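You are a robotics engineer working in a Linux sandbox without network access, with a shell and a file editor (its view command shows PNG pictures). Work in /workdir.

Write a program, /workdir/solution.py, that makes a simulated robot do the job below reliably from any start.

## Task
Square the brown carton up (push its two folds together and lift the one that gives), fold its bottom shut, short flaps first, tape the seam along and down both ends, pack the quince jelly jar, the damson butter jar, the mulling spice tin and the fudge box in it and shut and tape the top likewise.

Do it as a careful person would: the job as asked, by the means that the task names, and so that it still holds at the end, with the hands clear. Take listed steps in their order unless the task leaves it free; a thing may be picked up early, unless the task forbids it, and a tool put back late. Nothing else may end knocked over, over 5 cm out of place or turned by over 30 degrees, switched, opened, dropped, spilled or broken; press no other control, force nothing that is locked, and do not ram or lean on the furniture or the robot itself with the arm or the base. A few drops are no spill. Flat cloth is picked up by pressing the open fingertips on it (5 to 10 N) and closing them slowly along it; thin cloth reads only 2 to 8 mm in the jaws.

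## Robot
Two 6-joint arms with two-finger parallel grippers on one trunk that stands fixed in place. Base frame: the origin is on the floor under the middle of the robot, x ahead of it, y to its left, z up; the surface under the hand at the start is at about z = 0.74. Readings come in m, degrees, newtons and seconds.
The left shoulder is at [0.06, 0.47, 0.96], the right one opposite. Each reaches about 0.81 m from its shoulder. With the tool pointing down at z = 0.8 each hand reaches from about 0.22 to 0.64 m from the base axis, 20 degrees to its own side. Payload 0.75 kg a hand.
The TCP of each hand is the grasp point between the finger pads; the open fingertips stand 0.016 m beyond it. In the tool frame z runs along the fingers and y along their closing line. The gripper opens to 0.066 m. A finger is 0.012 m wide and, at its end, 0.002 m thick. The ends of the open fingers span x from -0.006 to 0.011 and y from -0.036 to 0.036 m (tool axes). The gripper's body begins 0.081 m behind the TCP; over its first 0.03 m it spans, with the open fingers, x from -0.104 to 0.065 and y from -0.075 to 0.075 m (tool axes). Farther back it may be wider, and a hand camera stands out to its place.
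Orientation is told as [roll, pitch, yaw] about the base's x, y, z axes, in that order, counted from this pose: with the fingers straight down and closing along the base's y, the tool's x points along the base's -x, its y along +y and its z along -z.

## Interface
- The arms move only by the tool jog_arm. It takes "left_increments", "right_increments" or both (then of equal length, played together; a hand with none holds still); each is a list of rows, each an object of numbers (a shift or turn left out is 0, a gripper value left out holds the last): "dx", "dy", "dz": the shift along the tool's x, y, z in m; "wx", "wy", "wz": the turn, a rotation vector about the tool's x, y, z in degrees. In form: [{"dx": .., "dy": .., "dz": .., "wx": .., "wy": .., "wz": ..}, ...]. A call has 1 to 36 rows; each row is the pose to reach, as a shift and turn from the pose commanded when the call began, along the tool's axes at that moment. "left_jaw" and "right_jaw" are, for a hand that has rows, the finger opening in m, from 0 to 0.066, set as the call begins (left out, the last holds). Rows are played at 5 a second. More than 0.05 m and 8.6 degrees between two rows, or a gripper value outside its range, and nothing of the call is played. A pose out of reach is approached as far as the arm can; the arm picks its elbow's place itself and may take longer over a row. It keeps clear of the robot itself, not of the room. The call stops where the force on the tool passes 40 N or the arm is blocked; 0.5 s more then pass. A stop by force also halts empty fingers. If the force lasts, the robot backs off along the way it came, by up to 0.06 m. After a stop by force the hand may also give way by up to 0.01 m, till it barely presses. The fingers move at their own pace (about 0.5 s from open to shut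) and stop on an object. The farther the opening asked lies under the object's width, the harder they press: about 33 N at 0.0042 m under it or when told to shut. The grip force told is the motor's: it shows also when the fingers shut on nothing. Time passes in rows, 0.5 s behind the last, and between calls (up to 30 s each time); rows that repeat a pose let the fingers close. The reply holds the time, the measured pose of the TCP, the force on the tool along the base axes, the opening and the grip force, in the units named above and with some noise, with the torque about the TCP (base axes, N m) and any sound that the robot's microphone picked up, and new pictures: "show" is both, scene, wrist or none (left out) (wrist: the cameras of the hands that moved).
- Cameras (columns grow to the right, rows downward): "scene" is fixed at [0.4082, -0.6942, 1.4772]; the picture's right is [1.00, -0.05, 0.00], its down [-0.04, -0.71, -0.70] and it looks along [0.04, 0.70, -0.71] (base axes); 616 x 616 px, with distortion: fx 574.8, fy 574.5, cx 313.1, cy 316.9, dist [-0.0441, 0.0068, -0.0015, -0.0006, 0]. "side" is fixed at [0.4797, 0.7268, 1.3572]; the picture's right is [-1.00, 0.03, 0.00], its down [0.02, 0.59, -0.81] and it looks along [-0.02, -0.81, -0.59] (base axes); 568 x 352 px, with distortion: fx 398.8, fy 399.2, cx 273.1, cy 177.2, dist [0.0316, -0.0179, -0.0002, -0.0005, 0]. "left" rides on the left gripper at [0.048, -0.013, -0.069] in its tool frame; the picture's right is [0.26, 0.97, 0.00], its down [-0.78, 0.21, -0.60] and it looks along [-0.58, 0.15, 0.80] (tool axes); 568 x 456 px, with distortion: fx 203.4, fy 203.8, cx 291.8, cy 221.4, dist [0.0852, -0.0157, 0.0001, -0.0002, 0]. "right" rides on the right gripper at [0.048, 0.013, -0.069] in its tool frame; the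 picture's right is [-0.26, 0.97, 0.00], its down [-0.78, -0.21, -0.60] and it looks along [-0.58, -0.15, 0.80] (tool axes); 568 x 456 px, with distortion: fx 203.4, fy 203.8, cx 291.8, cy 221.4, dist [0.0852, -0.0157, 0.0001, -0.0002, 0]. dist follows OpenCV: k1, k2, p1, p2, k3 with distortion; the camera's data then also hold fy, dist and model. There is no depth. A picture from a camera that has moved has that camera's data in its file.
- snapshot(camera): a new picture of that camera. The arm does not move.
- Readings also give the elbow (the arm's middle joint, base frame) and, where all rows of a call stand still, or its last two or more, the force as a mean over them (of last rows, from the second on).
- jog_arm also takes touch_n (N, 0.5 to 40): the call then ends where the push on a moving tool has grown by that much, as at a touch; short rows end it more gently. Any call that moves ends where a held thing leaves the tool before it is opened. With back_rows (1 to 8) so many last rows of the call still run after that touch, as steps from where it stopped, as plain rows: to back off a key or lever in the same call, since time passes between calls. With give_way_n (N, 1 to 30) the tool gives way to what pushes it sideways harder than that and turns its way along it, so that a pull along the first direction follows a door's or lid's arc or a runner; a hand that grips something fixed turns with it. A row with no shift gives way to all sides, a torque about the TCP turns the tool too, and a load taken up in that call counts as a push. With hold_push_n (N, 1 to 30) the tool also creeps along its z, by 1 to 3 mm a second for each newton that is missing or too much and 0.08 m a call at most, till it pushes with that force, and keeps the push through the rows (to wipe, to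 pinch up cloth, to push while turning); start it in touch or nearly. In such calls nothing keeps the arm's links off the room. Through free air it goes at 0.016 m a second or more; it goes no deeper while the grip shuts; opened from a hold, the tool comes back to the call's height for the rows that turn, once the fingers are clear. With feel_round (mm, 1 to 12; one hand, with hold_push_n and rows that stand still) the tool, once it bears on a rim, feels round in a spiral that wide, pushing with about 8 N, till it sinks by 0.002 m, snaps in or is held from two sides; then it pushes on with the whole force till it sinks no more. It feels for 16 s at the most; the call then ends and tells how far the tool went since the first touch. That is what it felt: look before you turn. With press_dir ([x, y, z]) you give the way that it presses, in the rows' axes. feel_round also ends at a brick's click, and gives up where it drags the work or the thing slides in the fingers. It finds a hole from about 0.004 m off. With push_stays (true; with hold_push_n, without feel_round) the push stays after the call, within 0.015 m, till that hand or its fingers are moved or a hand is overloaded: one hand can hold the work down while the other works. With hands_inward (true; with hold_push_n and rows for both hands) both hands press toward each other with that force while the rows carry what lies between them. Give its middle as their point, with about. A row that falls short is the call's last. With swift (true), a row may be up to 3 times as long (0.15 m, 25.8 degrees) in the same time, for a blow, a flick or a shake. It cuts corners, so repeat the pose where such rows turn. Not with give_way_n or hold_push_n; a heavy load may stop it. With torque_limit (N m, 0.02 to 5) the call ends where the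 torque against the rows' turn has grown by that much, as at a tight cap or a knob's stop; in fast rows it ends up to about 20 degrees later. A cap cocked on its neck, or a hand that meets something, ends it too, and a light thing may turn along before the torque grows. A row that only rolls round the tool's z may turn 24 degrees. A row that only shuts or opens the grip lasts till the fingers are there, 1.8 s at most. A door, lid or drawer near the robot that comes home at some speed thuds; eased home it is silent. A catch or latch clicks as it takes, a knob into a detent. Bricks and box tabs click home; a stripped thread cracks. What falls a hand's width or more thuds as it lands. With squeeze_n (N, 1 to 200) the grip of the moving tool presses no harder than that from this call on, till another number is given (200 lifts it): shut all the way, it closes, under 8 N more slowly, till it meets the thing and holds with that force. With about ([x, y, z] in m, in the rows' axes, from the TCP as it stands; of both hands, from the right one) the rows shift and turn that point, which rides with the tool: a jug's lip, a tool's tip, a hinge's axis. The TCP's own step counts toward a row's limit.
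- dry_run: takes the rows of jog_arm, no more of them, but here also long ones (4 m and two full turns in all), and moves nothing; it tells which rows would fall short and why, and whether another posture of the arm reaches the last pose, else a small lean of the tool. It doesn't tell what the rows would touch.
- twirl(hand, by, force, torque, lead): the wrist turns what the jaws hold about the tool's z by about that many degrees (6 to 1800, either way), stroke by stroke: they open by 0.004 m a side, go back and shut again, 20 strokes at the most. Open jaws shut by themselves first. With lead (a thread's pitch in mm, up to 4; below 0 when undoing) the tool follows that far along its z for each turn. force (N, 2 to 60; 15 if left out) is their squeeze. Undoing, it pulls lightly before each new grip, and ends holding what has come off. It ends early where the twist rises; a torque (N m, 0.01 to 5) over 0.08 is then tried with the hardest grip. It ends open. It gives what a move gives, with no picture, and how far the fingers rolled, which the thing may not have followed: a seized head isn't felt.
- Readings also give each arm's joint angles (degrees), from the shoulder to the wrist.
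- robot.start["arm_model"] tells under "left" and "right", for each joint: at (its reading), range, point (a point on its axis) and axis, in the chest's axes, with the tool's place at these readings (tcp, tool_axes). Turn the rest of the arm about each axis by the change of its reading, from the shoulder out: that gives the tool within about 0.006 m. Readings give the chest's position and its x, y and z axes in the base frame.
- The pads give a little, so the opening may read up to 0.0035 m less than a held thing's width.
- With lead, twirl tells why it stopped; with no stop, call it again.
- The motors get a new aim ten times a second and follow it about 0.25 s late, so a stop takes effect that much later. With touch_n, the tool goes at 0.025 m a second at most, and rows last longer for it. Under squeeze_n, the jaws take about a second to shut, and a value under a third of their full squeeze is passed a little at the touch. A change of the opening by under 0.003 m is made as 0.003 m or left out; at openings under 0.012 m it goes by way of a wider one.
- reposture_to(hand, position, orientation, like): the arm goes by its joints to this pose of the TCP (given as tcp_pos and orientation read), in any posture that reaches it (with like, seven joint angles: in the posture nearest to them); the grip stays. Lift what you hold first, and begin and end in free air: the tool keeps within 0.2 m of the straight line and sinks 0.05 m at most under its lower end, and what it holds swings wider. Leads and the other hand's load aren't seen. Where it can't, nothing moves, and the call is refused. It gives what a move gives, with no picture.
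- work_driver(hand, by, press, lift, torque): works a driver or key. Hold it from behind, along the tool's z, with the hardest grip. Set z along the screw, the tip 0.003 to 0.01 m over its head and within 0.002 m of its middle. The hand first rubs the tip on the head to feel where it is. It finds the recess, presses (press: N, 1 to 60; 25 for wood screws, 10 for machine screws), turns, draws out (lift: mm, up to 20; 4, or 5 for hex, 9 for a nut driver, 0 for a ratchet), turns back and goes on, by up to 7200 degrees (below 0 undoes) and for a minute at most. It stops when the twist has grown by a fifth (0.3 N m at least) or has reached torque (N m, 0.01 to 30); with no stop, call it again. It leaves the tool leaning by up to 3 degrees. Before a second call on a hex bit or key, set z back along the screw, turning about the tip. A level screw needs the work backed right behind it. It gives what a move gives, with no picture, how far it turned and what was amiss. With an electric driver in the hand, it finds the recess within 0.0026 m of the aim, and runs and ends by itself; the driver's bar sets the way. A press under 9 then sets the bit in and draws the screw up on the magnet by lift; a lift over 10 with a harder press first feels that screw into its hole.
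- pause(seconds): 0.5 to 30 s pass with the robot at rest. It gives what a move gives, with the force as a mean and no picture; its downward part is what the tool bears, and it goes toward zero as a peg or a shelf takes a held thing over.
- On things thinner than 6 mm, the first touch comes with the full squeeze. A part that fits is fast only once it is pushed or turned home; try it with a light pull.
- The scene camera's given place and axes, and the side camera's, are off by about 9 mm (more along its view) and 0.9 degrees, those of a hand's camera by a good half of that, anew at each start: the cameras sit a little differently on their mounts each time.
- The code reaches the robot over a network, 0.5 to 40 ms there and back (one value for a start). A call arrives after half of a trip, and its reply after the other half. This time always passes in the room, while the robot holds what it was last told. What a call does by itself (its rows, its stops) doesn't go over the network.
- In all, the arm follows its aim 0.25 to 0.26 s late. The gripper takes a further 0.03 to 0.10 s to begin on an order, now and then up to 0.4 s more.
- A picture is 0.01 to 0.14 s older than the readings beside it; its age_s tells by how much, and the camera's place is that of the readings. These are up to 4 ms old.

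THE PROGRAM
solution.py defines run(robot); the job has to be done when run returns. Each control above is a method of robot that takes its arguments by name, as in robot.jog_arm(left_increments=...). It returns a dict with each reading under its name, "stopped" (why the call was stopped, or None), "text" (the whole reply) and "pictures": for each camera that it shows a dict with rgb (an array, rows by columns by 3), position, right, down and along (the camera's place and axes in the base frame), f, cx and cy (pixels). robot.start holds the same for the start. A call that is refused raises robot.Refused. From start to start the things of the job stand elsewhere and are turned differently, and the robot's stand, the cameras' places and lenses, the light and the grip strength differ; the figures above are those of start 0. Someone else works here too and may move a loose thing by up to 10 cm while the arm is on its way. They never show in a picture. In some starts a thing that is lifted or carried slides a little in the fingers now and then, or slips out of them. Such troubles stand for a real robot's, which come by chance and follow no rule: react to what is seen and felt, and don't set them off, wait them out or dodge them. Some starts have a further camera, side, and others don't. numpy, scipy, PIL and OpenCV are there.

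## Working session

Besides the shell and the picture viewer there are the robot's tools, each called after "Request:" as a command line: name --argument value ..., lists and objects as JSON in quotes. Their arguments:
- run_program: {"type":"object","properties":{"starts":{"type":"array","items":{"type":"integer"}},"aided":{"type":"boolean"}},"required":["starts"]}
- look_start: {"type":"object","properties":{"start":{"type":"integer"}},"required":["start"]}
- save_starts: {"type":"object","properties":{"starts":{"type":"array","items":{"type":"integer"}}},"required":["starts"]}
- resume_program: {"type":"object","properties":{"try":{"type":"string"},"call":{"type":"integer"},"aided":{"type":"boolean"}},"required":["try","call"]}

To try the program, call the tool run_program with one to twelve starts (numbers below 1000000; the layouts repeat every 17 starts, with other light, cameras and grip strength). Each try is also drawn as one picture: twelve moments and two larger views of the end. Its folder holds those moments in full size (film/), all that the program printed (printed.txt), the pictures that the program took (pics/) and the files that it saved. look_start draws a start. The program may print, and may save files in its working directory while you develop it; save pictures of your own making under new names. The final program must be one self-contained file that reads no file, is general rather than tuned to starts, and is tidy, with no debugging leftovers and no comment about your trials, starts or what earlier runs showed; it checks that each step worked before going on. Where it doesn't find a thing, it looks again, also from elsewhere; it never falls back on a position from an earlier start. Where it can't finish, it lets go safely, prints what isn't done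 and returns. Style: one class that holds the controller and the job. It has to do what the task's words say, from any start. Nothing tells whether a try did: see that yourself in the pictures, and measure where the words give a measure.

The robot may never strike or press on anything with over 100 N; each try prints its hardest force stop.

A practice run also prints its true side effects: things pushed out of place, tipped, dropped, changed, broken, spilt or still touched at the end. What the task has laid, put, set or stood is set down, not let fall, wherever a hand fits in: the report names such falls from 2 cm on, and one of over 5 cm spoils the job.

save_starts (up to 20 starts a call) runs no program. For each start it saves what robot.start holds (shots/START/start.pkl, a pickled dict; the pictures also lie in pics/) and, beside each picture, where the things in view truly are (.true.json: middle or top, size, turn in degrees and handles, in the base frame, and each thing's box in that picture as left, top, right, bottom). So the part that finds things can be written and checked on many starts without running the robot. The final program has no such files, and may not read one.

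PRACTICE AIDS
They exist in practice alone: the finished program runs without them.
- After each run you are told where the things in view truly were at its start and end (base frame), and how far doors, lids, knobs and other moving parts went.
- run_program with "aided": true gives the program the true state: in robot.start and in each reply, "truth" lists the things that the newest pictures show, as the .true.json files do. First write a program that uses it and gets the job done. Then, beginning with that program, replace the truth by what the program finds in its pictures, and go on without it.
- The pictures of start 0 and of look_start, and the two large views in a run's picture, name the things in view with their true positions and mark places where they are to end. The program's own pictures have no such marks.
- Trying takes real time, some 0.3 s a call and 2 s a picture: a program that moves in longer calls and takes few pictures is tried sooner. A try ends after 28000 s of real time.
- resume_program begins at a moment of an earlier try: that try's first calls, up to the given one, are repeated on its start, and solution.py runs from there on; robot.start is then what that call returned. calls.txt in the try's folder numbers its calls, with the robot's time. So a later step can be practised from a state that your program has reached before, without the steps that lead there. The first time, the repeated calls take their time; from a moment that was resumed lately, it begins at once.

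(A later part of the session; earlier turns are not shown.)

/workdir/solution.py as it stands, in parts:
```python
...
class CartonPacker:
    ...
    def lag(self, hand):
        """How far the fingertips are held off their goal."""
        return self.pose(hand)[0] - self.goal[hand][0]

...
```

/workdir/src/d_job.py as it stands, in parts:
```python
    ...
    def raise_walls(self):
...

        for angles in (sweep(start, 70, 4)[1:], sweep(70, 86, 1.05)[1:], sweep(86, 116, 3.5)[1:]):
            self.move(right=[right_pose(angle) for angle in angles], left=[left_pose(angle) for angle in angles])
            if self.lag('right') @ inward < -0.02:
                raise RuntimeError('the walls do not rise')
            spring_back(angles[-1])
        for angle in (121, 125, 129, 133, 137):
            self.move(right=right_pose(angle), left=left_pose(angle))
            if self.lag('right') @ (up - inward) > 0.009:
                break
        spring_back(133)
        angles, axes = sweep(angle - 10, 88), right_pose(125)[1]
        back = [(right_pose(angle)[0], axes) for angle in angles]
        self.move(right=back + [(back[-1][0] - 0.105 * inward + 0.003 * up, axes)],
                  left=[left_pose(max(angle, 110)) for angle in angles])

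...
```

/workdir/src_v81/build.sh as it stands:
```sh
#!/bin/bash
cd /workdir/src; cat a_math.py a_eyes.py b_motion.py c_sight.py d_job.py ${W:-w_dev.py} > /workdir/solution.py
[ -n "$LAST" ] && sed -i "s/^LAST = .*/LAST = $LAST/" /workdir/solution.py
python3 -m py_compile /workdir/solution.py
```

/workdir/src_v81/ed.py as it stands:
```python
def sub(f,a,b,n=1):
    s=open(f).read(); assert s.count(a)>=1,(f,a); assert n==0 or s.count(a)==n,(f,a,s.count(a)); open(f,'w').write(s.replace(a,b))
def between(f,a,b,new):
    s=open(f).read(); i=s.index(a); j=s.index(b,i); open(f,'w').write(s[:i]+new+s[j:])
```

```bash
cd /workdir/src; sed -n 470,921p d_job.py; cat z_final.py
```

```text
        self.suit_gun_to_wrist()
        self.move(right=self.gun_grip(0, 0.07), swing=True)
        self.move(right=[self.gun_grip(0, 0.04), self.gun_grip(0)], step=0.018)
        self.take('right', 'tape gun', 0.015, 0.035, hold=4, squeeze_n=10)
        self.move(right=[self.gun_grip(droop) for droop in sweep(4, GUN_DROOP, 4)])
        self.grip('right', 0.0, squeeze_n=200)
        self.gun_lifted = True
        self.move(right=self.gun_grip(GUN_DROOP, 0.07))
        self.see_gun_in_hand()

    def fetch_gun(self):
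        self.retry(self.take_gun, self.drop_gun_grip)

    def drop_gun_grip(self):
        """After trouble the gun is laid down, to be taken afresh."""
        if self.gun_lifted:
            self.lay_gun_down()
        self.release('right', OPEN, squeeze_n=200)
        self.back_off('right')

    def lay_gun_down(self):
        if self.gun_lifted:
            self.move(right=self.gun_grip(GUN_DROOP, 0.09), swing=True)
            self.gun_lifted = False
            lowering = [self.gun_grip(droop) for droop in sweep(GUN_DROOP, 0, 5)]
            self.move(right=[self.gun_grip(GUN_DROOP, 0.02)] + lowering, step=0.02)
        self.release('right', OPEN)

    def put_gun_back(self):
        self.retry(self.lay_gun_down, lambda: self.back_off('right'))
        self.move(right=[self.gun_grip(0, 0.07), self.over_gun()], swing=True)
        self.find_gun()

    def lay_tape(self):
        self.retry(self.stroke, self.break_off_stroke, 4)
        self.lift_gun(left=[raised(self.goal['left'], 0.09), self.lookout('left')])
        if self.rips:
            raise RuntimeError('the tape has not parted')
        self.check_shut()

    def stroke(self):
        """Lays one strip: up the far wall, along the seam and down the near wall."""
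        if not self.gun_lifted:
            self.fetch_gun()
        self.move(right=[self.gun_pose(0.13, 0.06, 14, -0.14), self.gun_pose(0.143, 0.045, 14)], swing=True)
        self.see_gun_in_hand()
        self.rips, self.aside = 0, 0.0
        self.tape_far_wall()
        self.tape_seam()
        self.tape_near_wall()

    def lift_gun(self, **other_hand):
        """Takes the gun off the carton and aside, which parts a tape that is not yet cut."""
        a, _, h = self.roller()
        a, tilt = (-0.16, 38) if a < -0.11 else (0.143 if a > 0.11 else a, 14)
        self.move(right=self.gun_pose(a, h + 0.015, tilt), step=0.012)
        self.move(right=[self.gun_pose(a, 0.07, tilt), self.gun_pose(-0.02, 0.08, 15, -0.17)], **other_hand)

    def break_off_stroke(self):
        if self.gun_lifted:
            self.lift_gun()
        else:
            self.back_off('right')
        self.find_carton(shear=1.5)

    def on_far_wall(self, a, h, tilt):
        return self.gun_pose(a, h, tilt, WALL_LANE)

    def tape_far_wall(self):
        """Each rip tells of 2 cm laid. Tape takes only near the wall's middle, so it is tried to either side too."""
        self.move(right=self.on_far_wall(0.143, 0.045, 14))
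        for self.aside in (0.0, 0.01, -0.01):
            self.move(right=self.on_far_wall(0.143, -0.055, 14), step=0.02)
            self.move(right=self.on_far_wall(0.118, -0.055, 9), step=0.01)
            for h, tilt in ((-0.055, 3), (-0.045, 4), (-0.035, 6), (-0.025, 8), (-0.015, 10)):
                self.move(right=self.on_far_wall(0.088, h, tilt), step=0.004)
            if self.rips > 1:
                return self.move(right=self.on_far_wall(0.088, -0.005, 12), step=0.004)
            self.move(right=self.on_far_wall(0.143, -0.015, 14), step=0.012)
        raise RuntimeError('the tape did not take on the far wall')

    def tape_seam(self):
        """Rolls over the far edge, and along the seam till the roller drops off the near edge."""
        before = self.rips
        for stretch in (((0.1, 0.012), (0.095, 0.014)), ((0.085, 0), (0.05, -0.004))):
            self.move(right=[self.gun_pose(a, h, 10, 0.002) for a, h in stretch], step=0.008)
            self.see_gun_in_hand()
        if self.rips <= before:
            raise RuntimeError('the tape did not take on the seam')
        b = 0.003 - np.clip(self.roller()[1], -0.01, 0.01)
        self.hold_beside_seam()
        self.move(right=[self.gun_pose(-0.02, -0.008, 10, b), self.gun_pose(-0.1, -0.008, 12, b + 0.003)], step=0.012)
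        press = self.lag('right')[2]
        for a in np.arange(-0.112, -0.16, -0.008):
            self.move(right=self.gun_pose(a, -0.008, 14, b + 0.005))
            if self.lag('right')[2] < press - 0.005:
                break
        if self.rips < before + 3:
            raise RuntimeError('the tape ran off the seam')

    def hold_beside_seam(self):
        """The left hand makes way for the gun and holds the carton down by its left edge."""
        axes = aim(self.turn - 70, 55)
        if np.linalg.norm(to_rotvec(axes.T @ self.goal['left'][1])) > 18:
            self.move(left=(self.at(-0.04, 0, 0.05), aim(self.turn, 50)))
            self.move(left=[(self.at(-0.08, 0.07, 0.06), aim(self.turn - 30, 30)), (self.at(0, 0.06, 0.04), axes)],
                      swing=True)
            self.move(left=[(self.at(0, 0.052, 0.004), axes), (self.at(-0.003, 0.063, -0.028), axes)],
                      left_jaw=0.04, step=0.018)

    def on_near_wall(self, a, h, tilt=64):
        """The head points a little to the left, as it gives to the right when it presses."""
        return self.gun_pose(a, h, tilt, WALL_LANE, 4)

    def tape_near_wall(self):
        """Presses in just under the edge, short of sliding the carton, and rolls down while the tape takes."""
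        along = rot_z(self.turn)[:, 0]
        self.move(right=[self.on_near_wall(-0.135, -0.004, 30), self.on_near_wall(-0.14, 0.002, 60)], step=0.012)
        before = self.most_rips = self.rips
        for self.aside in self.aside + vec(0, 0.01, -0.01, 0.016, -0.016):
            self.see_gun_in_hand()
            self.move(right=self.on_near_wall(-0.135, -0.008), step=0.012)
            rips = self.rips
            for push in (0.02, 0.006, 0.006, 0.006, 0.006, 0.006):
                self.steer_roller(-0.008, push * along)
                if self.rips != rips or self.lag('right') @ along < -0.012:
                    break
            for h in (-0.029, -0.045):
                self.steer_roller(h)
                if self.rips <= before:
                    break
            if self.most_rips > before + 1:
                return self.cut_tape()
            if self.rips < before:
                break
            self.move(right=(self.goal['right'][0] - 0.04 * along, self.goal['right'][1]), step=0.012)
        raise RuntimeError('the tape did not take on the near wall')

    def steer_roller(self, h, shift=0.0):
        """Takes the roller to a height. The gun sags in the jaws as it presses, so it is seen anew."""
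        point, axes = raised(self.goal['right'], h - self.roller()[2])
        self.move(right=(point + shift, axes), step=0.004, hold=1)
        self.see_gun_in_hand()

    def cut_tape(self):
        """Rocks the gun back till its blade bites."""
        a, _, h = self.roller()
        for tilt in (47, 40, 34):
            if self.rips:
                self.move(right=self.on_near_wall(a + 0.012, h, tilt), hold=1)

    def end_view(self, hand):
        """A pose from which the left hand's camera sees the near end wall, and the right hand's the far one."""
        side = 1 if hand == 'left' else -1
        return self.at(-0.2 * side, 0.17 * side, 0.135), aim(self.turn + 41 - 90 * side, 47)

    def strip_is_whole(self, depth):
        """Whether the tape is seen all along the seam and so far down both end walls."""
        self.move(**self.both(self.end_view), swing=True)
        self.check_shut()
        near, far = self.shoot(*HANDS)
        seam = [(a, 0.001) for a in np.linspace(-0.1, 0.1, 11)]
        tints = [np.maximum(self.tape_tint(near, seam), self.tape_tint(far, seam))]
        tints += [self.tape_tint(view, [(a, -h) for h in (0.012, 0.028, depth)])
                  for view, a in ((near, -0.1135), (far, 0.1135))]
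        return np.concatenate(tints).min() > 0.1

    def check_tape(self):
        """A strip that has a gap or ends short is taped over."""
        if not self.strip_is_whole(0.044):
            print('Taping again, as the strip is not whole')
            self.hold_beside_seam()
            self.lay_tape()
            self.put_gun_back()
            if not self.strip_is_whole(0.03):
                raise RuntimeError('the strip is not whole')

    # ---------------------------------------------------------------- turning over and packing

    def clamp(self, hand, gap, h, pitch, spin, roll=0.0):
        """The pose of a hand at a long wall, `gap` off it, rolled about the line between the hands."""
        side = 1 if hand == 'left' else -1
        axes = from_rotvec(rot_z(self.turn)[:, 1] * roll) @ aim(self.turn - 90 * side, 90 - pitch, spin)
        return self.at(0, side * (0.0785 + gap), h), axes

    def both(self, poses_of):
        return {hand: poses_of(hand) for hand in HANDS}

    def squeeze(self, lag):
        """Steps the hands toward each other till they are held off by the lag; gives their goals' gap to the walls."""
        across = rot_z(self.turn)[:, 1]
        for _ in range(10):
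            self.move(left=(self.goal['left'][0] - 0.004 * across, self.goal['left'][1]),
                      right=(self.goal['right'][0] + 0.004 * across, self.goal['right'][1]))
            held_off = (self.lag('left') - self.lag('right')) @ across
            if held_off > lag or (held_off > lag / 2 and -across @ self.reading['right_wrist_force'] > 11):
                return (self.goal['left'][0] - self.goal['right'][0]) @ across / 2 - 0.0785
        raise RuntimeError('the carton is not between the hands')

    def carry(self, place, turn, poses_of, parts):
        """Moves the carton between the hands to a place; poses_of(hand, part of the way) tells how they hold it."""
        centre, start, poses = self.centre, self.turn, {hand: [] for hand in HANDS}
        for part in np.linspace(0, 1, parts + 1)[1:]:
            self.centre, self.turn = centre + (place - centre) * part, start + (turn - start) * part
            for hand in HANDS:
                poses[hand].append(poses_of(hand, part))
        self.move(**poses)

    def turn_over(self):
        if self.rim == RIM_UPSIDE_DOWN:
            self.move(right=self.lookout('right'), swing=True)
            self.find_carton(shear=1.5)
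            self.slide_to_lane()
            self.roll_over()
        self.move(left=(self.at(0, 0.25, 0.16), aim(-90, 35)), swing=True)

    def slide_to_lane(self):
        """Slides the carton to where level hands keep clear of the goods and the gun, and turns it straight."""
        self.move(**self.both(lambda hand: self.clamp(hand, 0.05, 0.04, 45, 180)),
                  left_jaw=OPEN, right_jaw=OPEN, swing=True)
        self.find_carton(shift=0.004, turn=2, shear=1)
        self.move(**self.both(lambda hand: [self.clamp(hand, gap, -0.045, 40, 180) for gap in (0.03, 0.008)]))
        gap = self.squeeze(0.006)
        least, most = self.gun[0][1] + 0.33, self.nearest_goods() - 0.34
        lane = np.clip(self.centre[1], least, most) if least < most else (least + most) / 2
        self.carry(self.centre, 0, lambda hand, part: self.clamp(hand, gap, -0.045, 40, 180), 5)
        lane = max(lane, 0.22 - np.sqrt(0.585 ** 2 - (self.centre[0] - SHOULDER['left'][0]) ** 2))
        self.carry(vec(self.centre[0], lane), 0,
                   lambda hand, part: self.clamp(hand, gap, -0.045, 40 - 15 * part ** 2, 180), 8)
        self.move(**self.both(lambda hand: self.clamp(hand, 0.014, -0.045, 25, 180)))

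    def roll_over(self):
        """Only the pads grip card, so the hands lie almost level while they clamp the carton and roll it."""
        def pose(hand, h, pitch, roll=0.0):
            return self.clamp(hand, gap, h, pitch, 180, 6 - roll)

        self.see_carton(shear=1)
        gap, h = 0.007, -0.055
        self.move(**self.both(lambda hand: pose(hand, h, 10)), left_jaw=0.04, right_jaw=0.04)
        gap = self.squeeze(0.016)
        top, low = 0.94 - self.rim, TABLE + 0.003 - h - self.rim
        self.carry(vec(self.turning_x, self.centre[1]), 0,
                   lambda hand, part: pose(hand, h + (top - h) * part ** 0.6, 10 - 5 * part), 8)
        self.carry(self.centre, 0, lambda hand, part: pose(hand, top, 5 - 10 * part, 180 * part), 32)
        self.carry(self.centre, 0, lambda hand, part: pose(hand, top + (low - top) * part, -5 - 9 * part, 180), 12)
        self.rim, self.skew, self.flaps[:], self.flap_doubt[:], gap = RIM_UPRIGHT, -self.skew, 0, 3, 0.004
        self.move(**self.both(lambda hand: pose(hand, -0.035, -25, 180)), step=0.008)
        self.move(**self.both(lambda hand: [self.clamp(hand, 0.035, -0.02, 40, 0), self.clamp(hand, 0.08, 0.1, 50, 0)]),
                  left_jaw=OPEN, right_jaw=OPEN)
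        self.find_carton()

    def spread_flaps(self):
        """Bends both long flaps outward at once, to make room for the hand."""
        def inside(hand, angle, height=0.0):
            side = 1 if hand == 'left' else -1
            axes = lean(self.turn - 90 * side, np.interp(angle, (0, 60), (24, 4)), aim(self.turn, 0))
            finger = self.on_flap(LEFT if side > 0 else RIGHT, -angle, 0.052) + vec(0, 0, height)
            return finger + 0.033 * side * axes[:, 1], axes

        self.shift_sideways(-0.142, 1)
        self.move(**self.both(lambda hand: inside(hand, -15, 0.06)), left_jaw=OPEN, right_jaw=OPEN, swing=True)
        self.find_carton(shift=0.004, turn=2, shear=1)
        for side in (LEFT, RIGHT):
            self.expect(side, -30, 25)
        self.move(**self.both(lambda hand: [inside(hand, -15, 0.06), inside(hand, -15)]
                              + [inside(hand, angle) for angle in sweep(0, 112, 8)]))
        self.move(**self.both(lambda hand: [inside(hand, 80), inside(hand, 50, 0.02), inside(hand, 40, 0.09)]))
        self.move(left=(self.at(0, 0.22, 0.2), aim(-90, 25)), right=self.clamp('right', 0.1, 0.12, 45, 0), swing=True)
        for side in (LEFT, RIGHT):
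            self.expect(side, -55, 12)
        self.find_carton(shear=1)
        self.flap_doubt[:] = 2

    def shift_sideways(self, least, most):
        """Pushes the upright carton left, or hooks it right, with the right hand's open fingers at its right wall."""
        if least <= self.centre[1] <= most:
            return
        pushing = self.centre[1] < least
        way_in = (((0.1, 0.02, 35), (0.075, -0.02, 30), (0.012, -0.045, 27)) if pushing
                  else ((-0.03, 0.06, 70), (-0.03, -0.022, 75)))
        self.move(right=[self.clamp('right', *pose, 0) for pose in way_in], right_jaw=OPEN)
        self.turn, self.centre = 0, vec(self.centre[0], least + 0.008 if pushing else most - 0.008)
        self.move(right=self.clamp('right', 0 if pushing else -0.004, *way_in[-1][1:], 0), step=0.014)
        self.move(right=[self.clamp('right', *pose, 0) for pose in way_in[::-1] + ((0.1, 0.12, 45),)])
        self.find_carton(shear=1)

    def nearest_goods(self):
        return min(place[1] for place, _ in self.goods.values())

    def finger_room(self, name, azimuth, offset):
        """The least gap between the other goods and the open fingers, which widen toward the hand."""
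        gaps = [0.02]
        for other in self.goods.keys() - {name}:
            rise = GOODS[other] - GOODS[name] + GRIP_DEPTH[name]
            along, across = (self.goods[other][0] - self.goods[name][0]) @ rot_z(azimuth)[:2, :2]
            beyond = np.abs((along - offset + 0.2 * rise, across)) - vec(0.007, 0.036) - rise * vec(0.34, 0.466)
            gaps.append(np.linalg.norm(np.maximum(beyond, 0)) - 0.0255)
        return min(gaps)

    def choose_grasp(self, name):
        """The fingers' azimuth, and their offset along it: a box that stands close to others is taken off centre."""
        place, yaw = self.goods[name]
        toward = np.degrees(np.arctan2(*(place - SHOULDER['left'][:2])[::-1]))
        if name == 'fudge box':
            turns = [turn for turn in (yaw - toward + vec(90, 270)) % 360 - 180 if abs(turn) < 150]
            options = product(turns, (-0.022, -0.012, 0.0, 0.01, 0.02, 0.028))
        else:
            options = product(range(-60, 61, 15), (0.0,))

        def worth(option):
            room = self.finger_room(name, toward + option[0], option[1])
            return room + 3 * min(room - 0.006, 0) - 0.00015 * abs(option[0]) - 0.7 * abs(option[1])

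        turn, offset = max(options, key=worth)
        return toward + turn, offset

    def grasp_pose(self, name, tilt, height):
        azimuth, offset = self.grasp
        middle = vec(*self.goods[name][0], BOARD + GOODS[name] - GRIP_DEPTH[name] + height)
        return middle + offset * rot_z(azimuth)[:, 0], aim(azimuth, tilt)

    def hover(self, name, tilt):
        self.shift_sideways(-1, self.goods[name][0][1] - 0.21)
        self.grasp = self.choose_grasp(name)
        self.move(left=self.grasp_pose(name, tilt, 0.13), left_jaw=OPEN, swing=True)

    def pick(self, name, tilt):
        """Comes down over the thing with a look at each height, and feels its way for the last of it."""
        self.hover(name, tilt)
        self.look_twice(lambda: self.see_good(name), name)
        self.hover(name, tilt)
        for height in (0.06, 0.034):
            self.move(left=self.grasp_pose(name, tilt, height))
            self.keep_in_sight(name)
        self.move(left=self.grasp_pose(name, tilt, 0.018), step=0.008)
        if self.feel({'left': vec(0, 0, -0.003)}, 6):
            raise RuntimeError(f'the fingers do not get round the {name}')
        self.take('left', name, 0.036, 0.06, hold=4, squeeze_n=12 if name == 'fudge box' else 200)
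        self.move(left=self.grasp_pose(name, tilt, 0.2 - GOODS[name]))

    def place(self, name, a, b, azimuth, tilt, tip):
        def pose(a, b, lift):
            axes = lean(self.turn, tip * np.clip((0.14 - lift) / 0.05, 0, 1), aim(self.turn + azimuth, tilt))
            height = FLOOR - self.rim + GOODS[name] - GRIP_DEPTH[name] + 0.026 * sin(tip) + lift
            return self.at(a, b, height), lean(self.turn - 90, np.interp(lift, (0.02, 0.1), (0, 10)), axes)

        b += max(0, -0.012 - self.grasp[1])  # keeps a box that is held off centre clear of the right wall
        lane = SHOULDER['left'][1] - np.sqrt(0.595 ** 2 - (self.centre[0] - 0.06) ** 2)
        self.shift_sideways(lane - 0.008, lane + 0.012)
        self.check_held(name)
        self.move(left=[pose(0, 0.2, 0.185), pose(0, 0.14, 0.185)], swing=True)
        self.find_carton(shift=0.005, turn=2, shear=1)
        way = [pose(a * 0.3, 0.055, 0.165), pose(a * 0.6, b * 0.4 + 0.01, 0.105), pose(a, b, 0.05)]
        self.move(left=way, step=0.02)
        self.move(left=pose(a, b, 0.004), step=0.012)
        self.check_held(name)
        if self.lag('left')[2] > 0.017:
            raise RuntimeError(f'the {name} does not go down to the floor of the carton')
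        self.release('left', 0.063)
        self.move(left=way[::-1])
        self.look_twice(lambda: self.see_packed(name, a, b + self.grasp[1]), name)
        del self.goods[name]
        self.move(left=pose(0, 0.14, 0.185))
        self.find_carton(shift=0.005, turn=2, shear=1)

    def check_held(self, name):
        if self.held['left'] != name or self.width('left') < 0.036:
            self.held['left'] = None
            raise RuntimeError(f'the {name} slipped out of the fingers')

    def pack(self, name, a, b, azimuth, tilt, tip=0.0):
        """Sets a thing down at a, b, the fingers tilted toward an azimuth and tipped toward the far wall."""
        def pick_and_place():
            if name in self.goods:
                if not self.held['left']:
                    self.pick(name, tilt)
                self.place(name, a, b, azimuth, tilt, tip)

        self.retry(pick_and_place, self.look_over_goods, 5)

    def look_over_goods(self):
        """Takes the left hand off; if it is empty, it finds the goods afresh from further back and from two sides."""
        self.back_off('left')
        if self.goods and not self.held['left']:
            views = []
            for shift in ((-0.13, -0.04), (-0.08, 0.04)):
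                self.move(left=(vec(*self.middle_of_goods() + shift, 1.02), aim(0, 18)), swing=True)
                views += self.shoot('left')
            self.update_goods(views + self.shoot('scene', 'side'), 0.5)

    def after_tow(self, way):
        """The carton's centre and turn after its far right corner has been pulled along a straight way."""
        corner, turn = vec(0.106, -0.071, 0), self.turn
        for _ in range(10):
            turn += np.degrees(np.cross(rot_z(turn) @ corner, way / 10)[2] / 0.023)
        return (self.at(*corner) + way - rot_z(turn) @ corner)[:2], turn

    def miss_of_top_place(self, place):
        (centre, turn), (best_centre, best_turn) = place, self.top_place
        return np.linalg.norm(np.r_[(centre - best_centre) / vec(0.01, 0.02), (turn - best_turn) / 3])

    def slide_to_top_place(self):
        """Tows the carton by its far right corner to where its top can be taped; it turns as it trails."""
        def corner(inset, h):
            return self.at(0.102 - inset, inset - 0.068, h), aim(self.turn + 20, 18, -20)

        if self.miss_of_top_place((self.centre, self.turn)) < 3:
            return
        self.move(right=corner(0.025, 0.09), right_jaw=0.0, left=(self.at(-0.03, 0.22, 0.18), aim(-70, 35)), swing=True)
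        self.find_carton(shift=0.005, turn=2, shear=1)
        self.move(right=[corner(0.02, 0.04), corner(0.015, -0.025), corner(0, -0.025)])
        self.centre, self.turn = min((self.after_tow(vec(x, y, 0)) for x in np.arange(-0.04, 0.08, 0.005)
                                      for y in np.arange(-0.2, -0.015, 0.005)), key=self.miss_of_top_place)
        self.move(right=corner(-0.004, -0.025), step=0.012)
        self.move(right=[corner(0.015, -0.025), corner(0.025, 0.1)])
        self.find_carton(shift=0.015, turn=8, shear=1)

    def steps(self):
        def patient(step):
            return partial(self.retry, step, self.stand_back)

        taping = [('fetch the tape gun', self.fetch_gun), ('tape the seam', self.lay_tape),
                  ('put the gun back', self.put_gun_back), ('check the tape', self.check_tape)]
        packing = [(f'pack the {name}', partial(self.pack, name, *place)) for name, place in PACKING.items()]
        return [('find the things', self.survey), ('square the carton up', self.square_up),
                ('stand it bottom up', self.stand_up), ('fold the bottom shut', self.shut_flaps), *taping,
                ('turn it over', patient(self.turn_over)), ('spread the top flaps', patient(self.spread_flaps)),
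                *packing, ('slide the carton', patient(self.slide_to_top_place)),
                ('fold the top shut', self.shut_flaps), *taping]

    def set_down(self, hand):
        """Puts down what a hand holds: the gun and the goods where they came from, the carton where it is."""
        name = self.held[hand]
        if name == 'tape gun':
            if self.gun_lifted and abs(self.roller()[1]) < 0.1:
                self.lift_gun()
            self.lay_gun_down()
        elif name in GOODS:
            self.back_off(hand)
            self.move(**{hand: raised(self.taken_at[hand], 0.16)}, swing=True)
            self.move(**{hand: raised(self.taken_at[hand], 0.002)}, step=0.015)
        elif name == 'carton':
            self.feel({hand: vec(0, 0, -0.008)}, 20)
        self.held[hand] = None

    def let_go(self):
        for hand in HANDS[::-1]:
            try:
                self.set_down(hand)
                self.back_off(hand)
            except RuntimeError as trouble:
                print(f'The {hand} hand is not clear, as {trouble}.')

    def work(self):
        steps = self.steps()
        for number, (name, step) in enumerate(steps):
            try:
                step()
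            except Exception as trouble:
                print(f'Could not {name}, as {trouble}.')
                print('Not done:', ', '.join(name for name, _ in steps[number:]))
                self.let_go()
                return
        print('The carton is packed, shut and taped.')


def run(robot):
    CartonPacker(robot).work()
```

```bash
cd /workdir/src; cat > /tmp/e.py <<'EOF'
from ed import *
sub('d_job.py', "            if self.lag('right') @ (up - inward) > 0.009:\n", "            if self.lag('right') @ (up - inward) > (0.009 if angle > 125 else 0.015):\n")
EOF
PYTHONPATH=. python3 /tmp/e.py; W=z_final.py bash build.sh; python3 unused.py; wc /workdir/solution.py; rm -rf /workdir/src_v84; cp -r /workdir/src /workdir/src_v84; cp /workdir/solution.py /workdir/dev/final_v84.py; sed -n 1,420p /workdir/solution.py
```

```text
method __init__
func run
1904 lines; over 130: 0 over 120: 0 120
  1904  11892 102824 /workdir/solution.py
"""Erects a flat carton, tapes its bottom, packs four goods in it and tapes its top.

A pose is a pair (point between the fingertips, tool axes). The standing carton's own
coordinates are a along the seam, b to the left of it and h up from the rim.
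"""
import re
from functools import partial
from itertools import product

import cv2
import numpy as np
from scipy.ndimage import gaussian_filter1d, maximum_filter1d
from scipy.optimize import minimize
from scipy.spatial.distance import pdist
from scipy.spatial.transform import Rotation

HANDS = ('left', 'right')
TABLE = 0.74

# Arms
SHOULDER = {'left': np.array([0.06, 0.47, 0.96]), 'right': np.array([0.06, -0.47, 0.96])}
JOINT_SIGN = {'left': np.array([-1, 1, 1, -1, 1, -1]), 'right': np.ones(6)}
JOINT_RANGE = np.array([[-175, 175], [-104, 70], [2, 178], [-175, 175], [-105, 126], [-175, 175]])
JOINT_SLACK = np.array([0, 0, 0, 5, 3, 9])
UPPER_ARM, ELBOW_OFFSET, FOREARM, WRIST_TO_TIP, TCP_TO_TIP = 0.3, 0.05955, 0.3, 0.2157, 0.016
TOOL_DOWN = np.diag([-1.0, 1.0, -1.0])
OPEN = 0.066

# Carton, between the middles of its walls
HALF_LONG, HALF_WIDE, WALL, FLAP = 0.1118, 0.0767, 0.101, 0.076
RIM_UPSIDE_DOWN, RIM_UPRIGHT, FLOOR = TABLE + 0.176, TABLE + 0.105, TABLE + 0.008
FAR, LEFT, NEAR, RIGHT = range(4)

# Goods: their heights, the depth of the grip, and the place and way of the hand in the carton
GOODS = {'fudge box': 0.036, 'spice tin': 0.05, 'quince jar': 0.072, 'damson jar': 0.072}
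GRIP_DEPTH = {'fudge box': 0.014, 'spice tin': 0.014, 'quince jar': 0.018, 'damson jar': 0.018}
PACKING = {'fudge box': (0.055, -0.018, -90, 11, 22), 'spice tin': (-0.005, -0.035, -90, 15),
           'quince jar': (-0.005, 0.032, -90, 3), 'damson jar': (-0.066, 0.0, -180, 10)}
BOARD = TABLE + 0.008

# Tape gun: u runs from the handle to the head, v across it, w up as it lies
GUN_MIDDLE_HEIGHT = TABLE + 0.029
GUN_GRIP = np.array([-0.05, -0.0165, -0.006])
GUN_ROLLER = np.array([0.1415, -0.05, 0.0])
GUN_DROOP = 48
GUN_SEAT = np.array([0.006, 0.001, 0.0035, 0, 0, 0])
WALL_LANE = 0.007  # the soft arm gives to the right by so much when the roller presses on an end wall
GUN_WEIGHT_CENTRE = np.array([0.06, -0.02, 0.04])

# What the eyes estimate: the carton, and for each camera its mount's error, its wobble and its arm's joint errors
CAMERAS = ('scene', 'side', 'left', 'right')
X, Y, TURN, SHEAR, LIFT, TIP_A, TIP_B, FLAPS = *range(7), slice(7, 11)
MOUNT, WOBBLE, JOINTS = ({name: slice(first + 18 * k, first + 18 * k + 6) for k, name in enumerate(CAMERAS)}
                         for first in (11, 17, 23))
STATE_SIZE = 11 + 18 * len(CAMERAS)


def vec(*values):
    return np.array(values, float)


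def cos(angle):
    return np.cos(np.radians(angle))


def sin(angle):
    return np.sin(np.radians(angle))


def rot_x(angle):
    return np.array([[1, 0, 0], [0, cos(angle), -sin(angle)], [0, sin(angle), cos(angle)]])


def rot_y(angle):
    return np.array([[cos(angle), 0, sin(angle)], [0, 1, 0], [-sin(angle), 0, cos(angle)]])


def rot_z(angle):
    return np.array([[cos(angle), -sin(angle), 0], [sin(angle), cos(angle), 0], [0, 0, 1]])


def from_rotvec(turn):
    return Rotation.from_rotvec(turn, degrees=True).as_matrix()


def to_rotvec(axes):
    return Rotation.from_matrix(axes).as_rotvec(degrees=True)


def aim(azimuth, tilt, spin=0):
    """Tool axes with the fingers tilted from straight down toward an azimuth, spun about themselves."""
    return rot_z(azimuth) @ rot_y(180 - tilt) @ rot_z(spin)


def lean(azimuth, tilt, axes):
    """The tool axes with the fingertips swung toward an azimuth."""
    return rot_z(azimuth) @ rot_y(-tilt) @ rot_z(-azimuth) @ axes


def raised(pose, height):
    return pose[0] + vec(0, 0, height), pose[1]


def sweep(first, last, step=10):
    return np.linspace(first, last, int(np.ceil(abs(last - first) / step)) + 1)


def arm_chain(hand, joints):
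    """The elbow, the wrist, the fingertip pose and the six joint axes."""
    q = joints * JOINT_SIGN[hand]
    waist = rot_z(q[0])
    elbow = SHOULDER[hand] + waist @ rot_y(q[1]) @ vec(ELBOW_OFFSET, 0, UPPER_ARM)
    forearm = waist @ rot_y(q[1] + q[2])
    wrist = elbow + FOREARM * forearm[:, 2]
    rolled = forearm @ rot_z(q[3])
    tool = rolled @ rot_y(q[4]) @ rot_z(q[5])
    axes = np.array([vec(0, 0, 1), waist[:, 1], waist[:, 1], forearm[:, 2], rolled[:, 1], tool[:, 2]])
    return elbow, wrist, (wrist + WRIST_TO_TIP * tool[:, 2], tool), axes * JOINT_SIGN[hand][:, None]


def forward(hand, joints):
    return arm_chain(hand, joints)[2]


def corrected(hand, joints, errors, pose):
    """A pose that rides with the tool, after the joints have turned on by the errors."""
    before, after = forward(hand, joints), forward(hand, joints + errors)
    turn = after[1] @ before[1].T
    return after[0] + turn @ (pose[0] - before[0]), turn @ pose[1]


def inverse(hand, pose, near=None):
    """Joint angles for a pose, nearest to `near` or else with the wrist bent down; None out of reach."""
    wrist = pose[0] - WRIST_TO_TIP * pose[1][:, 2] - SHOULDER[hand]
    out, reach = np.hypot(wrist[0], wrist[1]), np.linalg.norm(wrist)
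    upper, offset = np.hypot(ELBOW_OFFSET, UPPER_ARM), np.arctan2(ELBOW_OFFSET, UPPER_ARM)
    if not 0.05 < reach < upper + FOREARM:
        return None
    lift = np.arccos((upper ** 2 + reach ** 2 - FOREARM ** 2) / (2 * upper * reach))
    bend = np.arccos((upper ** 2 + FOREARM ** 2 - reach ** 2) / (2 * upper * FOREARM))
    arm = np.degrees([np.arctan2(wrist[1], wrist[0]), np.arctan2(out, wrist[2]) - lift - offset,
                      np.pi - bend + offset])
    m = (rot_z(arm[0]) @ rot_y(arm[1] + arm[2])).T @ pose[1]
    options = [np.r_[arm, np.degrees([np.arctan2(s * m[1, 2], s * m[0, 2]), s * np.arccos(np.clip(m[2, 2], -1, 1)),
                                      np.arctan2(s * m[2, 1], -s * m[2, 0])])] * JOINT_SIGN[hand] for s in (1, -1)]
    joints = options[0]
    if near is not None:
        joints = near + min(((q - near + 180) % 360 - 180 for q in options), key=np.linalg.norm)
    return joints if np.all(np.abs(joints - np.clip(joints, *JOINT_RANGE.T)) <= JOINT_SLACK) else None


def gun_in_hand(seat):
    """The gun's middle and axes in the tool's, when it sits shifted and turned by `seat` from the aimed grip."""
    axes = from_rotvec(seat[3:]) @ (rot_y(-GUN_DROOP) @ TOOL_DOWN @ rot_z(180)).T
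    return vec(0, 0, -TCP_TO_TIP) + axes @ (seat[:3] - GUN_GRIP), axes


def friction_lag(hand, joints, sense, with_gun):
    """How far each joint trails its command after turning in the given sense (-1 to 1)."""
    elbow, wrist, (point, tool), axes = arm_chain(hand, joints)
    levers = point + tool @ GUN_WEIGHT_CENTRE - np.array([SHOULDER[hand], SHOULDER[hand], elbow, wrist, wrist, wrist])
    softness = vec(0, 0.15 - 0.1 * sense[1], 0.04, 0.65, 0.35, 1.0)
    sag = np.sum(axes * np.cross(levers, vec(0, 0, -9.81)), axis=1) * softness
    elbow, wrist = elbow - SHOULDER[hand], wrist - SHOULDER[hand]
    outward = vec(wrist[0], wrist[1], 0) / np.hypot(wrist[0], wrist[1])
    load = 9.81 * (0.775 * elbow + 1.275 * wrist + 0.063 * tool[:, 2]) @ outward
    rising = vec(-0.12, -0.55 + 0.12 * load, 0, -0.2, -0.22, -0.2)
    falling = vec(0.12, 0.4 + 0.25 * load, 0.8, 0.2, 0.22, 0.2)
    return (rising + falling) / 2 + (rising - falling) / 2 * sense + with_gun * sag


def carton_plates(shear, upper, lower):
    """Corners (12, 4, 3) of the walls and flaps in the carton's a, b, h; `upper` and `lower` are flap angles."""
    slant, up = HALF_WIDE * vec(sin(shear), cos(shear), 0), vec(0, 0, 1)
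    corners = [vec(HALF_LONG * a, 0, 0) + b * slant for a, b in ((1, -1), (1, 1), (-1, 1), (-1, -1), (1, -1))]
    plates = []
    for side, (first, last) in enumerate(zip(corners, corners[1:])):
        along = (last - first) / np.linalg.norm(last - first)
        inward = vec(-along[1], along[0], 0)
        drop, inset, length = (0.004, 0.006, 0.078) if side in (FAR, NEAR) else (0.0, 0.003, FLAP)
        for hinge, reach, inset in ((drop, (2 * drop - WALL) * up, 0),
                                    (drop, length * (sin(upper[side]) * inward + cos(upper[side]) * up), inset),
                                    (WALL - drop, length * (sin(lower[side]) * inward - cos(lower[side]) * up), inset)):
            p, q = first + inset * along - hinge * up, last - inset * along - hinge * up
            plates.append([p, q, q + reach, p + reach])
    return np.array(plates)


def unit(vectors):
    return vectors / np.maximum(np.linalg.norm(vectors, axis=-1, keepdims=True), 1e-9)


def project(view, camera, points):
    """Pixels and depths of points for a camera given as (place, axes)."""
    local = (points - camera[0]) @ camera[1]
    return local[..., :2] / np.maximum(local[..., 2:], 0.01) * view['focal'] + view['middle'], local[..., 2]


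def hidden(points, eye, plates):
    """Which points lie behind one of the plates."""
    first, second = plates[:, 1] - plates[:, 0], plates[:, 3] - plates[:, 0]
    normal = unit(np.cross(first, second))
    rays = points - eye
    slope = rays @ normal.T
    part = np.sum((plates[:, 0] - eye) * normal, axis=1) / np.where(np.abs(slope) < 1e-9, 1e-9, slope)
    hit = eye + part[..., None] * rays[:, None] - plates[:, 0]
    inside = np.ones(part.shape, bool)
    for edge in (first, second):
        inside &= np.abs(np.sum(hit * edge, axis=2) / np.sum(edge ** 2, axis=1) - 0.5) < 0.5
    return np.any(inside & (part > 0) & ((1 - part) * np.abs(slope) > 0.0019), axis=1)


def warmth(rgb):
    """Hue (0 is red, 1 yellow) and saturation of warm colours."""
    red, green, blue = np.moveaxis(rgb, -1, 0)
    return (green - blue + 2) / np.maximum(red - blue + 4, 1), (red - blue) / (red + 8)


def exposure_gain(picture):
    """The factor that brings a dark camera's view of the table to the usual brightness."""
    rgb = cv2.blur(picture['rgb'].astype(np.float32), (3, 3))
    hue, saturation = warmth(rgb)
    wood = (np.abs(hue - 0.57) < 0.22) & (saturation > 0.27) & (rgb[..., 0] > 24)
    return float(np.clip(120 / np.percentile(rgb[wood][:, 2], 75), 1, 2)) if wood.mean() > 0.02 else 1.0


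def prepare(picture, gain, fixed):
    """A picture without distortion, with maps of brightness, hue, saturation, card colour and what is not robot.

    Card turns pale yellow where it is overexposed, and the fixed cameras see the arms' lit faces.
    """
    focal, middle = vec(picture['f'], picture.get('fy', picture['f'])), vec(picture['cx'], picture['cy'])
    lens = np.array([[focal[0], 0, middle[0]], [0, focal[1], middle[1]], [0, 0, 1]])
    rgb = cv2.undistort(np.ascontiguousarray(picture['rgb']), lens, np.array(picture.get('dist', np.zeros(5)), float))
    rgb = cv2.GaussianBlur(np.minimum(gain * rgb.astype(np.float32), 255), (0, 0), 0.7)
    soft = cv2.GaussianBlur(rgb, (0, 0), 1.0)
    red, (hue, saturation) = soft[..., 0], warmth(soft)
    wood = (np.abs(hue - 0.55) < 0.25) & (saturation > 0.15) & (red > 90)
    card = (hue > 0.35) & ((hue < 0.79) | (red > 246)) & (saturation > 0.27 - 0.13 * above(red, 190, 56)) & (red > 24)
    grey = max(100, np.median(soft[card][:, 2])) if fixed and card.any() else 100
    robot = ((red < grey) & (saturation < 0.3) & (saturation > -0.7)) | (red < 24)
    robot = cv2.dilate(cv2.morphologyEx(robot.astype(np.uint8), cv2.MORPH_OPEN, np.ones((7, 7))), np.ones((7, 7)))
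    shades = np.log(rgb + 14) @ np.float32([[0.33, 1, 1], [0.34, -2, 0], [0.33, 1, -1]])
    left, _, right = np.linalg.svd(np.array([picture['right'], picture['down'], picture['along']], float).T)
    return {'rgb': rgb, 'focal': focal, 'middle': middle,
            'camera': (np.array(picture['position'], float), left @ right),
            'maps': np.dstack([shades, card, 1 - robot]).astype(np.float32),
            'wood': (np.median(hue[wood]), np.median(saturation[wood])) if wood.any() else (0.57, 0.4)}


def outline_places():
    """Short pieces of a plate's outline, the hinge first: start, end and a point inside, in parts of its sides."""
    ring = np.array([[0, 0], [1, 0], [1, 1], [0, 1], [0, 0]], float)
    return np.array([[p + (q - p) * (k + part) / count + depth * vec(p[1] - q[1], q[0] - p[0])
                      for part, depth in ((0.1, 0), (0.9, 0), (0.5, 0.05))]
                     for p, q, count in zip(ring, ring[1:], (7, 3, 7, 3)) for k in range(count)])


OUTLINE = outline_places()


def edge_pieces(plates, eye=None):
    """The outlines' pieces in space, on the faces that are turned to the eye."""
    spans, corner = plates[:, [1, 3]] - plates[:, :1], plates[:, 0]
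    if eye is not None:
        normal = unit(np.cross(spans[:, 0], spans[:, 1]))
        facing = np.sum(normal * unit(eye - plates.mean(axis=1)), axis=1)
        corner = corner + 0.0017 * normal * np.tanh(8 * facing)[:, None]
    return (corner[:, None, None] + OUTLINE @ spans[:, None]).reshape(-1, 3, 3)


def pieces_in_view(view, camera, pieces, plates, margin):
    """The pieces' pixels and depths, and which of them the camera can see past the plates."""
    pixels, depth = project(view, camera, pieces)
    size = vec(*view['rgb'].shape[1::-1])
    seen = ((depth.min(axis=1) > 0.04) & np.all(np.abs(pixels[:, 2] - size / 2) < size / 2 + margin, axis=1)
            & (np.linalg.norm(pixels[:, 0] - pixels[:, 1], axis=1) > 3))
    seen[seen] = ~hidden(pieces[seen, :2].mean(axis=1), camera[0], plates)
    return pixels, depth[:, 2], seen


def edge_odds(view, pixels, reach):
    """For each piece and each shift across it, in pixels: how much more likely a card edge is there than by chance."""
    along = pixels[:, 1] - pixels[:, 0]
    across = unit(along[:, ::-1] * vec(-1, 1))
    across *= np.where(np.sum(across * (pixels[:, 2] - pixels[:, 0]), axis=1) < 0, -1, 1)[:, None]
    grid = (pixels[:, None, None, 0] + np.linspace(0, 1, 7)[:, None, None] * along[:, None, None]
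            + np.arange(-reach, reach + 1)[:, None] * across[:, None, None]).astype(np.float32)
    flat = grid.reshape(len(grid), -1, 2)
    samples = np.dstack([cv2.remap(view['maps'][..., part], flat, None, cv2.INTER_LINEAR)
                         for part in (slice(3), slice(3, 5))])
    profile = samples.reshape(*grid.shape[:3], 5).mean(axis=1)
    shades, card, known = profile[..., :3], profile[..., 3], np.clip(4 * profile[..., 4] - 3, 0, 1)
    slope, curve = (gaussian_filter1d(shades, 1.0, axis=1, order=order) for order in (1, 2))
    energy = slope ** 2 + 1.7 * curve ** 2
    noise = np.median(energy, axis=1, keepdims=True) + vec(0.003, 0.002, 0.003) ** 2
    strength = np.sum(energy / noise, axis=2)
    peak = strength / maximum_filter1d(strength + 1e-6, 7, axis=1)
    edge = strength ** 1.5 / (strength ** 1.5 + 25 ** 1.5) * peak ** 2
    card = maximum_filter1d(card, 5, axis=1, origin=-2)
    edge *= card * known
    clutter = gaussian_filter1d(edge, 15, axis=1) + 0.04
    return across, known * (0.2 + 0.2 * card + 0.65 * edge / clutter) + 1 - known


def pick(table, shifts):
    middle = table.shape[1] // 2
    return table[np.arange(len(table)), np.clip(np.rint(shifts).astype(int) + middle, 0, 2 * middle)]


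def best_shift(gain, odds, rng, draws=2500):
    """Searches for the standard normal z under which the pieces, shifted by gain @ z, lie best on edges."""
    _, sizes, ways = np.linalg.svd(gain, full_matrices=False)
    sizes, ways = sizes[:14] / np.sqrt(len(gain)), ways[:14]
    gain, trials = gain @ ways.T, rng.normal(size=(3 * draws, len(ways)))
    trials[0] = 0
    for blur in np.geomspace(np.clip(sizes[0] / 3.5, 1.6, 7), 1.6, 5):
        table = np.log(gaussian_filter1d(odds, blur, axis=1)).astype(np.float32)
        scores = np.sqrt(blur / 1.6) * pick(table, trials @ gain.T).sum(axis=1) - np.sum(trials ** 2, axis=1)
        order = np.argsort(-scores)[:40]
        best = trials[order]
        trials = best[rng.integers(len(best), size=draws)]
        trials += rng.normal(size=trials.shape) * np.minimum(0.5, 0.6 * blur / (sizes + 1e-9)) * rng.random((draws, 1))
        trials[:len(best)] = best
    return best[0] @ ways


def nearest_edges(odds, shifts, blur):
    """Where the edges nearest to the shifted pieces lie, and how sure each is."""
    offsets = np.arange(odds.shape[1]) - odds.shape[1] // 2
    kernel = np.exp(-0.5 * ((offsets - shifts[:, None]) / blur) ** 2) / (2.5 * blur)
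    weights = kernel * np.maximum(odds - 1, 0)
    mass = weights.sum(axis=1) + 1e-9
    return weights @ offsets / mass, mass / (mass + 0.7)


def find_corner(bright, pixels):
    """The pixel near pixels[0] where a dark wedge, with sides toward the other two pixels, ends; and its contrast."""
    grid = np.mgrid[-14:15, -14:15].T
    near = np.linalg.norm(grid, axis=2) < 14.5
    inside = np.all(grid @ np.linalg.inv(pixels[1:] - pixels[0]) >= 0, axis=2)
    rim = near & ~inside & (cv2.dilate(np.uint8(inside), np.ones((11, 11))) > 0)
    score = cv2.filter2D(np.clip(bright, 50, 130), -1, rim / rim.sum() - (inside & near) / (inside & near).sum())
    column, row = pixels[0].astype(int) - 40
    _, contrast, _, place = cv2.minMaxLoc(score[row:row + 81, column:column + 81])
    return vec(column, row) + place, contrast


def first_doubt():
    """The covariance of the state before anything is seen; the joints' errors partly cancel at the fingers."""
    ties = np.eye(6)
    for first, second, tie in ((0, 3, -0.8), (1, 2, -0.55), (2, 4, -0.45)):
        ties[first, second] = ties[second, first] = tie
    joints = vec(1.1, 0.55, 0.65, 3.0, 1.5, 2.0)
    doubt = np.zeros((STATE_SIZE, STATE_SIZE))
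    for name in CAMERAS:
        hand = name in HANDS
        doubt[MOUNT[name], MOUNT[name]] = np.diag(np.repeat((0.0045, 0.4) if hand else (0.007, 0.6), 3) ** 2)
        doubt[JOINTS[name], JOINTS[name]] = hand * ties * np.outer(joints, joints)
    return doubt


def plan_view(view, camera, middle, reach, cell):
    """The picture as seen from straight above, for things at the height of `middle`; rows run along y."""
    steps = np.arange(-round(reach / cell), round(reach / cell) + 1) * cell
    pixels, depth = project(view, camera, middle + np.dstack([*np.meshgrid(steps, steps), np.zeros((len(steps),) * 2)]))
    pixels = np.where(depth[..., None] > 0.03, pixels, -9).astype(np.float32)
    return [cv2.remap(image, pixels, None, cv2.INTER_LINEAR) for image in (view['rgb'], view['maps'][..., 4])]


def above(value, least, span):
    return np.clip((value - least) / span, 0, 1)


def tints(rgb, wood):
    """How much each pixel is of each of the things' colours, from 0 to 1, given the table's hue and saturation."""
    (red, green, blue), (hue, saturation) = np.moveaxis(rgb, -1, 0), warmth(rgb)
    yellower, deeper, glare = hue - wood[0], saturation - wood[1], above(rgb.min(axis=-1), 205, 25)
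    return {'red': above(0.38, hue, 0.12) * above(saturation, 0.15, 0.15) * above(red, 25, 20),
            'gold': np.maximum(above(yellower + 0.6 * deeper, 0.05, 0.08) * above(yellower, -0.01, 0.04)
                               * above(1.25, hue, 0.2) * above(saturation, 0.1, 0.12), 0.7 * glare),
            'steel': np.maximum(above(-deeper, 0.05, 0.08) * above(red - green, -6, 10) * above(red, 50, 30), glare),
            'blue': above(blue - red, 15, 25) * above(blue - green, 5, 20),
            'white': above(rgb.min(axis=-1) / (rgb.max(axis=-1) + 8), 0.65, 0.15) * above(red, 90, 50), None: 0 * red}


def edge_field(image, floor):
    """The edges' directions as doubled angles, of length 1 where they are much stronger than the floor."""
    down, right = (np.atleast_3d(slope) for slope in np.gradient(image, axis=(0, 1)))
    power = np.sum(right ** 2 + down ** 2, axis=2, keepdims=True) + floor ** 2
    return np.dstack([np.sum(right ** 2 - down ** 2, axis=2), np.sum(2 * right * down, axis=2)]) / power


def disc(radius, u=0.0, v=0.0):
    return np.array([(u + radius * cos(angle), v + radius * sin(angle)) for angle in range(0, 360, 10)])


def oblong(first, last, half_width, v=0.0):
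    return np.array([(first, v - half_width), (last, v - half_width), (last, v + half_width), (first, v + half_width)])


def template(outline, size, cell):
    """Weights for the colour inside an outline against that round it, and for edges along it."""
    corners = np.int32(16 * (outline / cell + size))
    mask = cv2.fillPoly(np.zeros((2 * size + 1,) * 2, np.uint8), [corners], 255, cv2.LINE_AA, 4) / 255
    rim = cv2.dilate(mask, np.ones((2 * round(0.006 / cell) + 1,) * 2)) - mask
    edges = edge_field(cv2.GaussianBlur(mask, (0, 0), 0.8), 0.3)
    colour = mask / mask.sum() - 0.7 * rim / rim.sum()
    return np.float32(np.dstack([colour, 1.5 * edges / np.linalg.norm(edges, axis=2).sum()]))


# The things from above: height, outline and colour of their tops
SHAPES = {'fudge box': [(BOARD + 0.036, oblong(-0.0255, 0.0255, 0.0385), 'blue'),
                        (BOARD + 0.036, oblong(-0.021, 0.021, 0.0155), 'white')],
          'spice tin': [(BOARD + 0.05, disc(0.0255), 'steel')],
          'quince jar': [(BOARD + 0.072, disc(0.0222), 'gold')],
          'damson jar': [(BOARD + 0.072, disc(0.0222), 'red')],
          'tape gun': [(TABLE + 0.056, disc(0.036, 0.0345, 0.009), 'red'),
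                       (TABLE + 0.054, disc(0.053, 0.0345, 0.009), None),
                       (TABLE + 0.043, oblong(-0.142, -0.018, 0.011, -0.0165), 'red')]}
```

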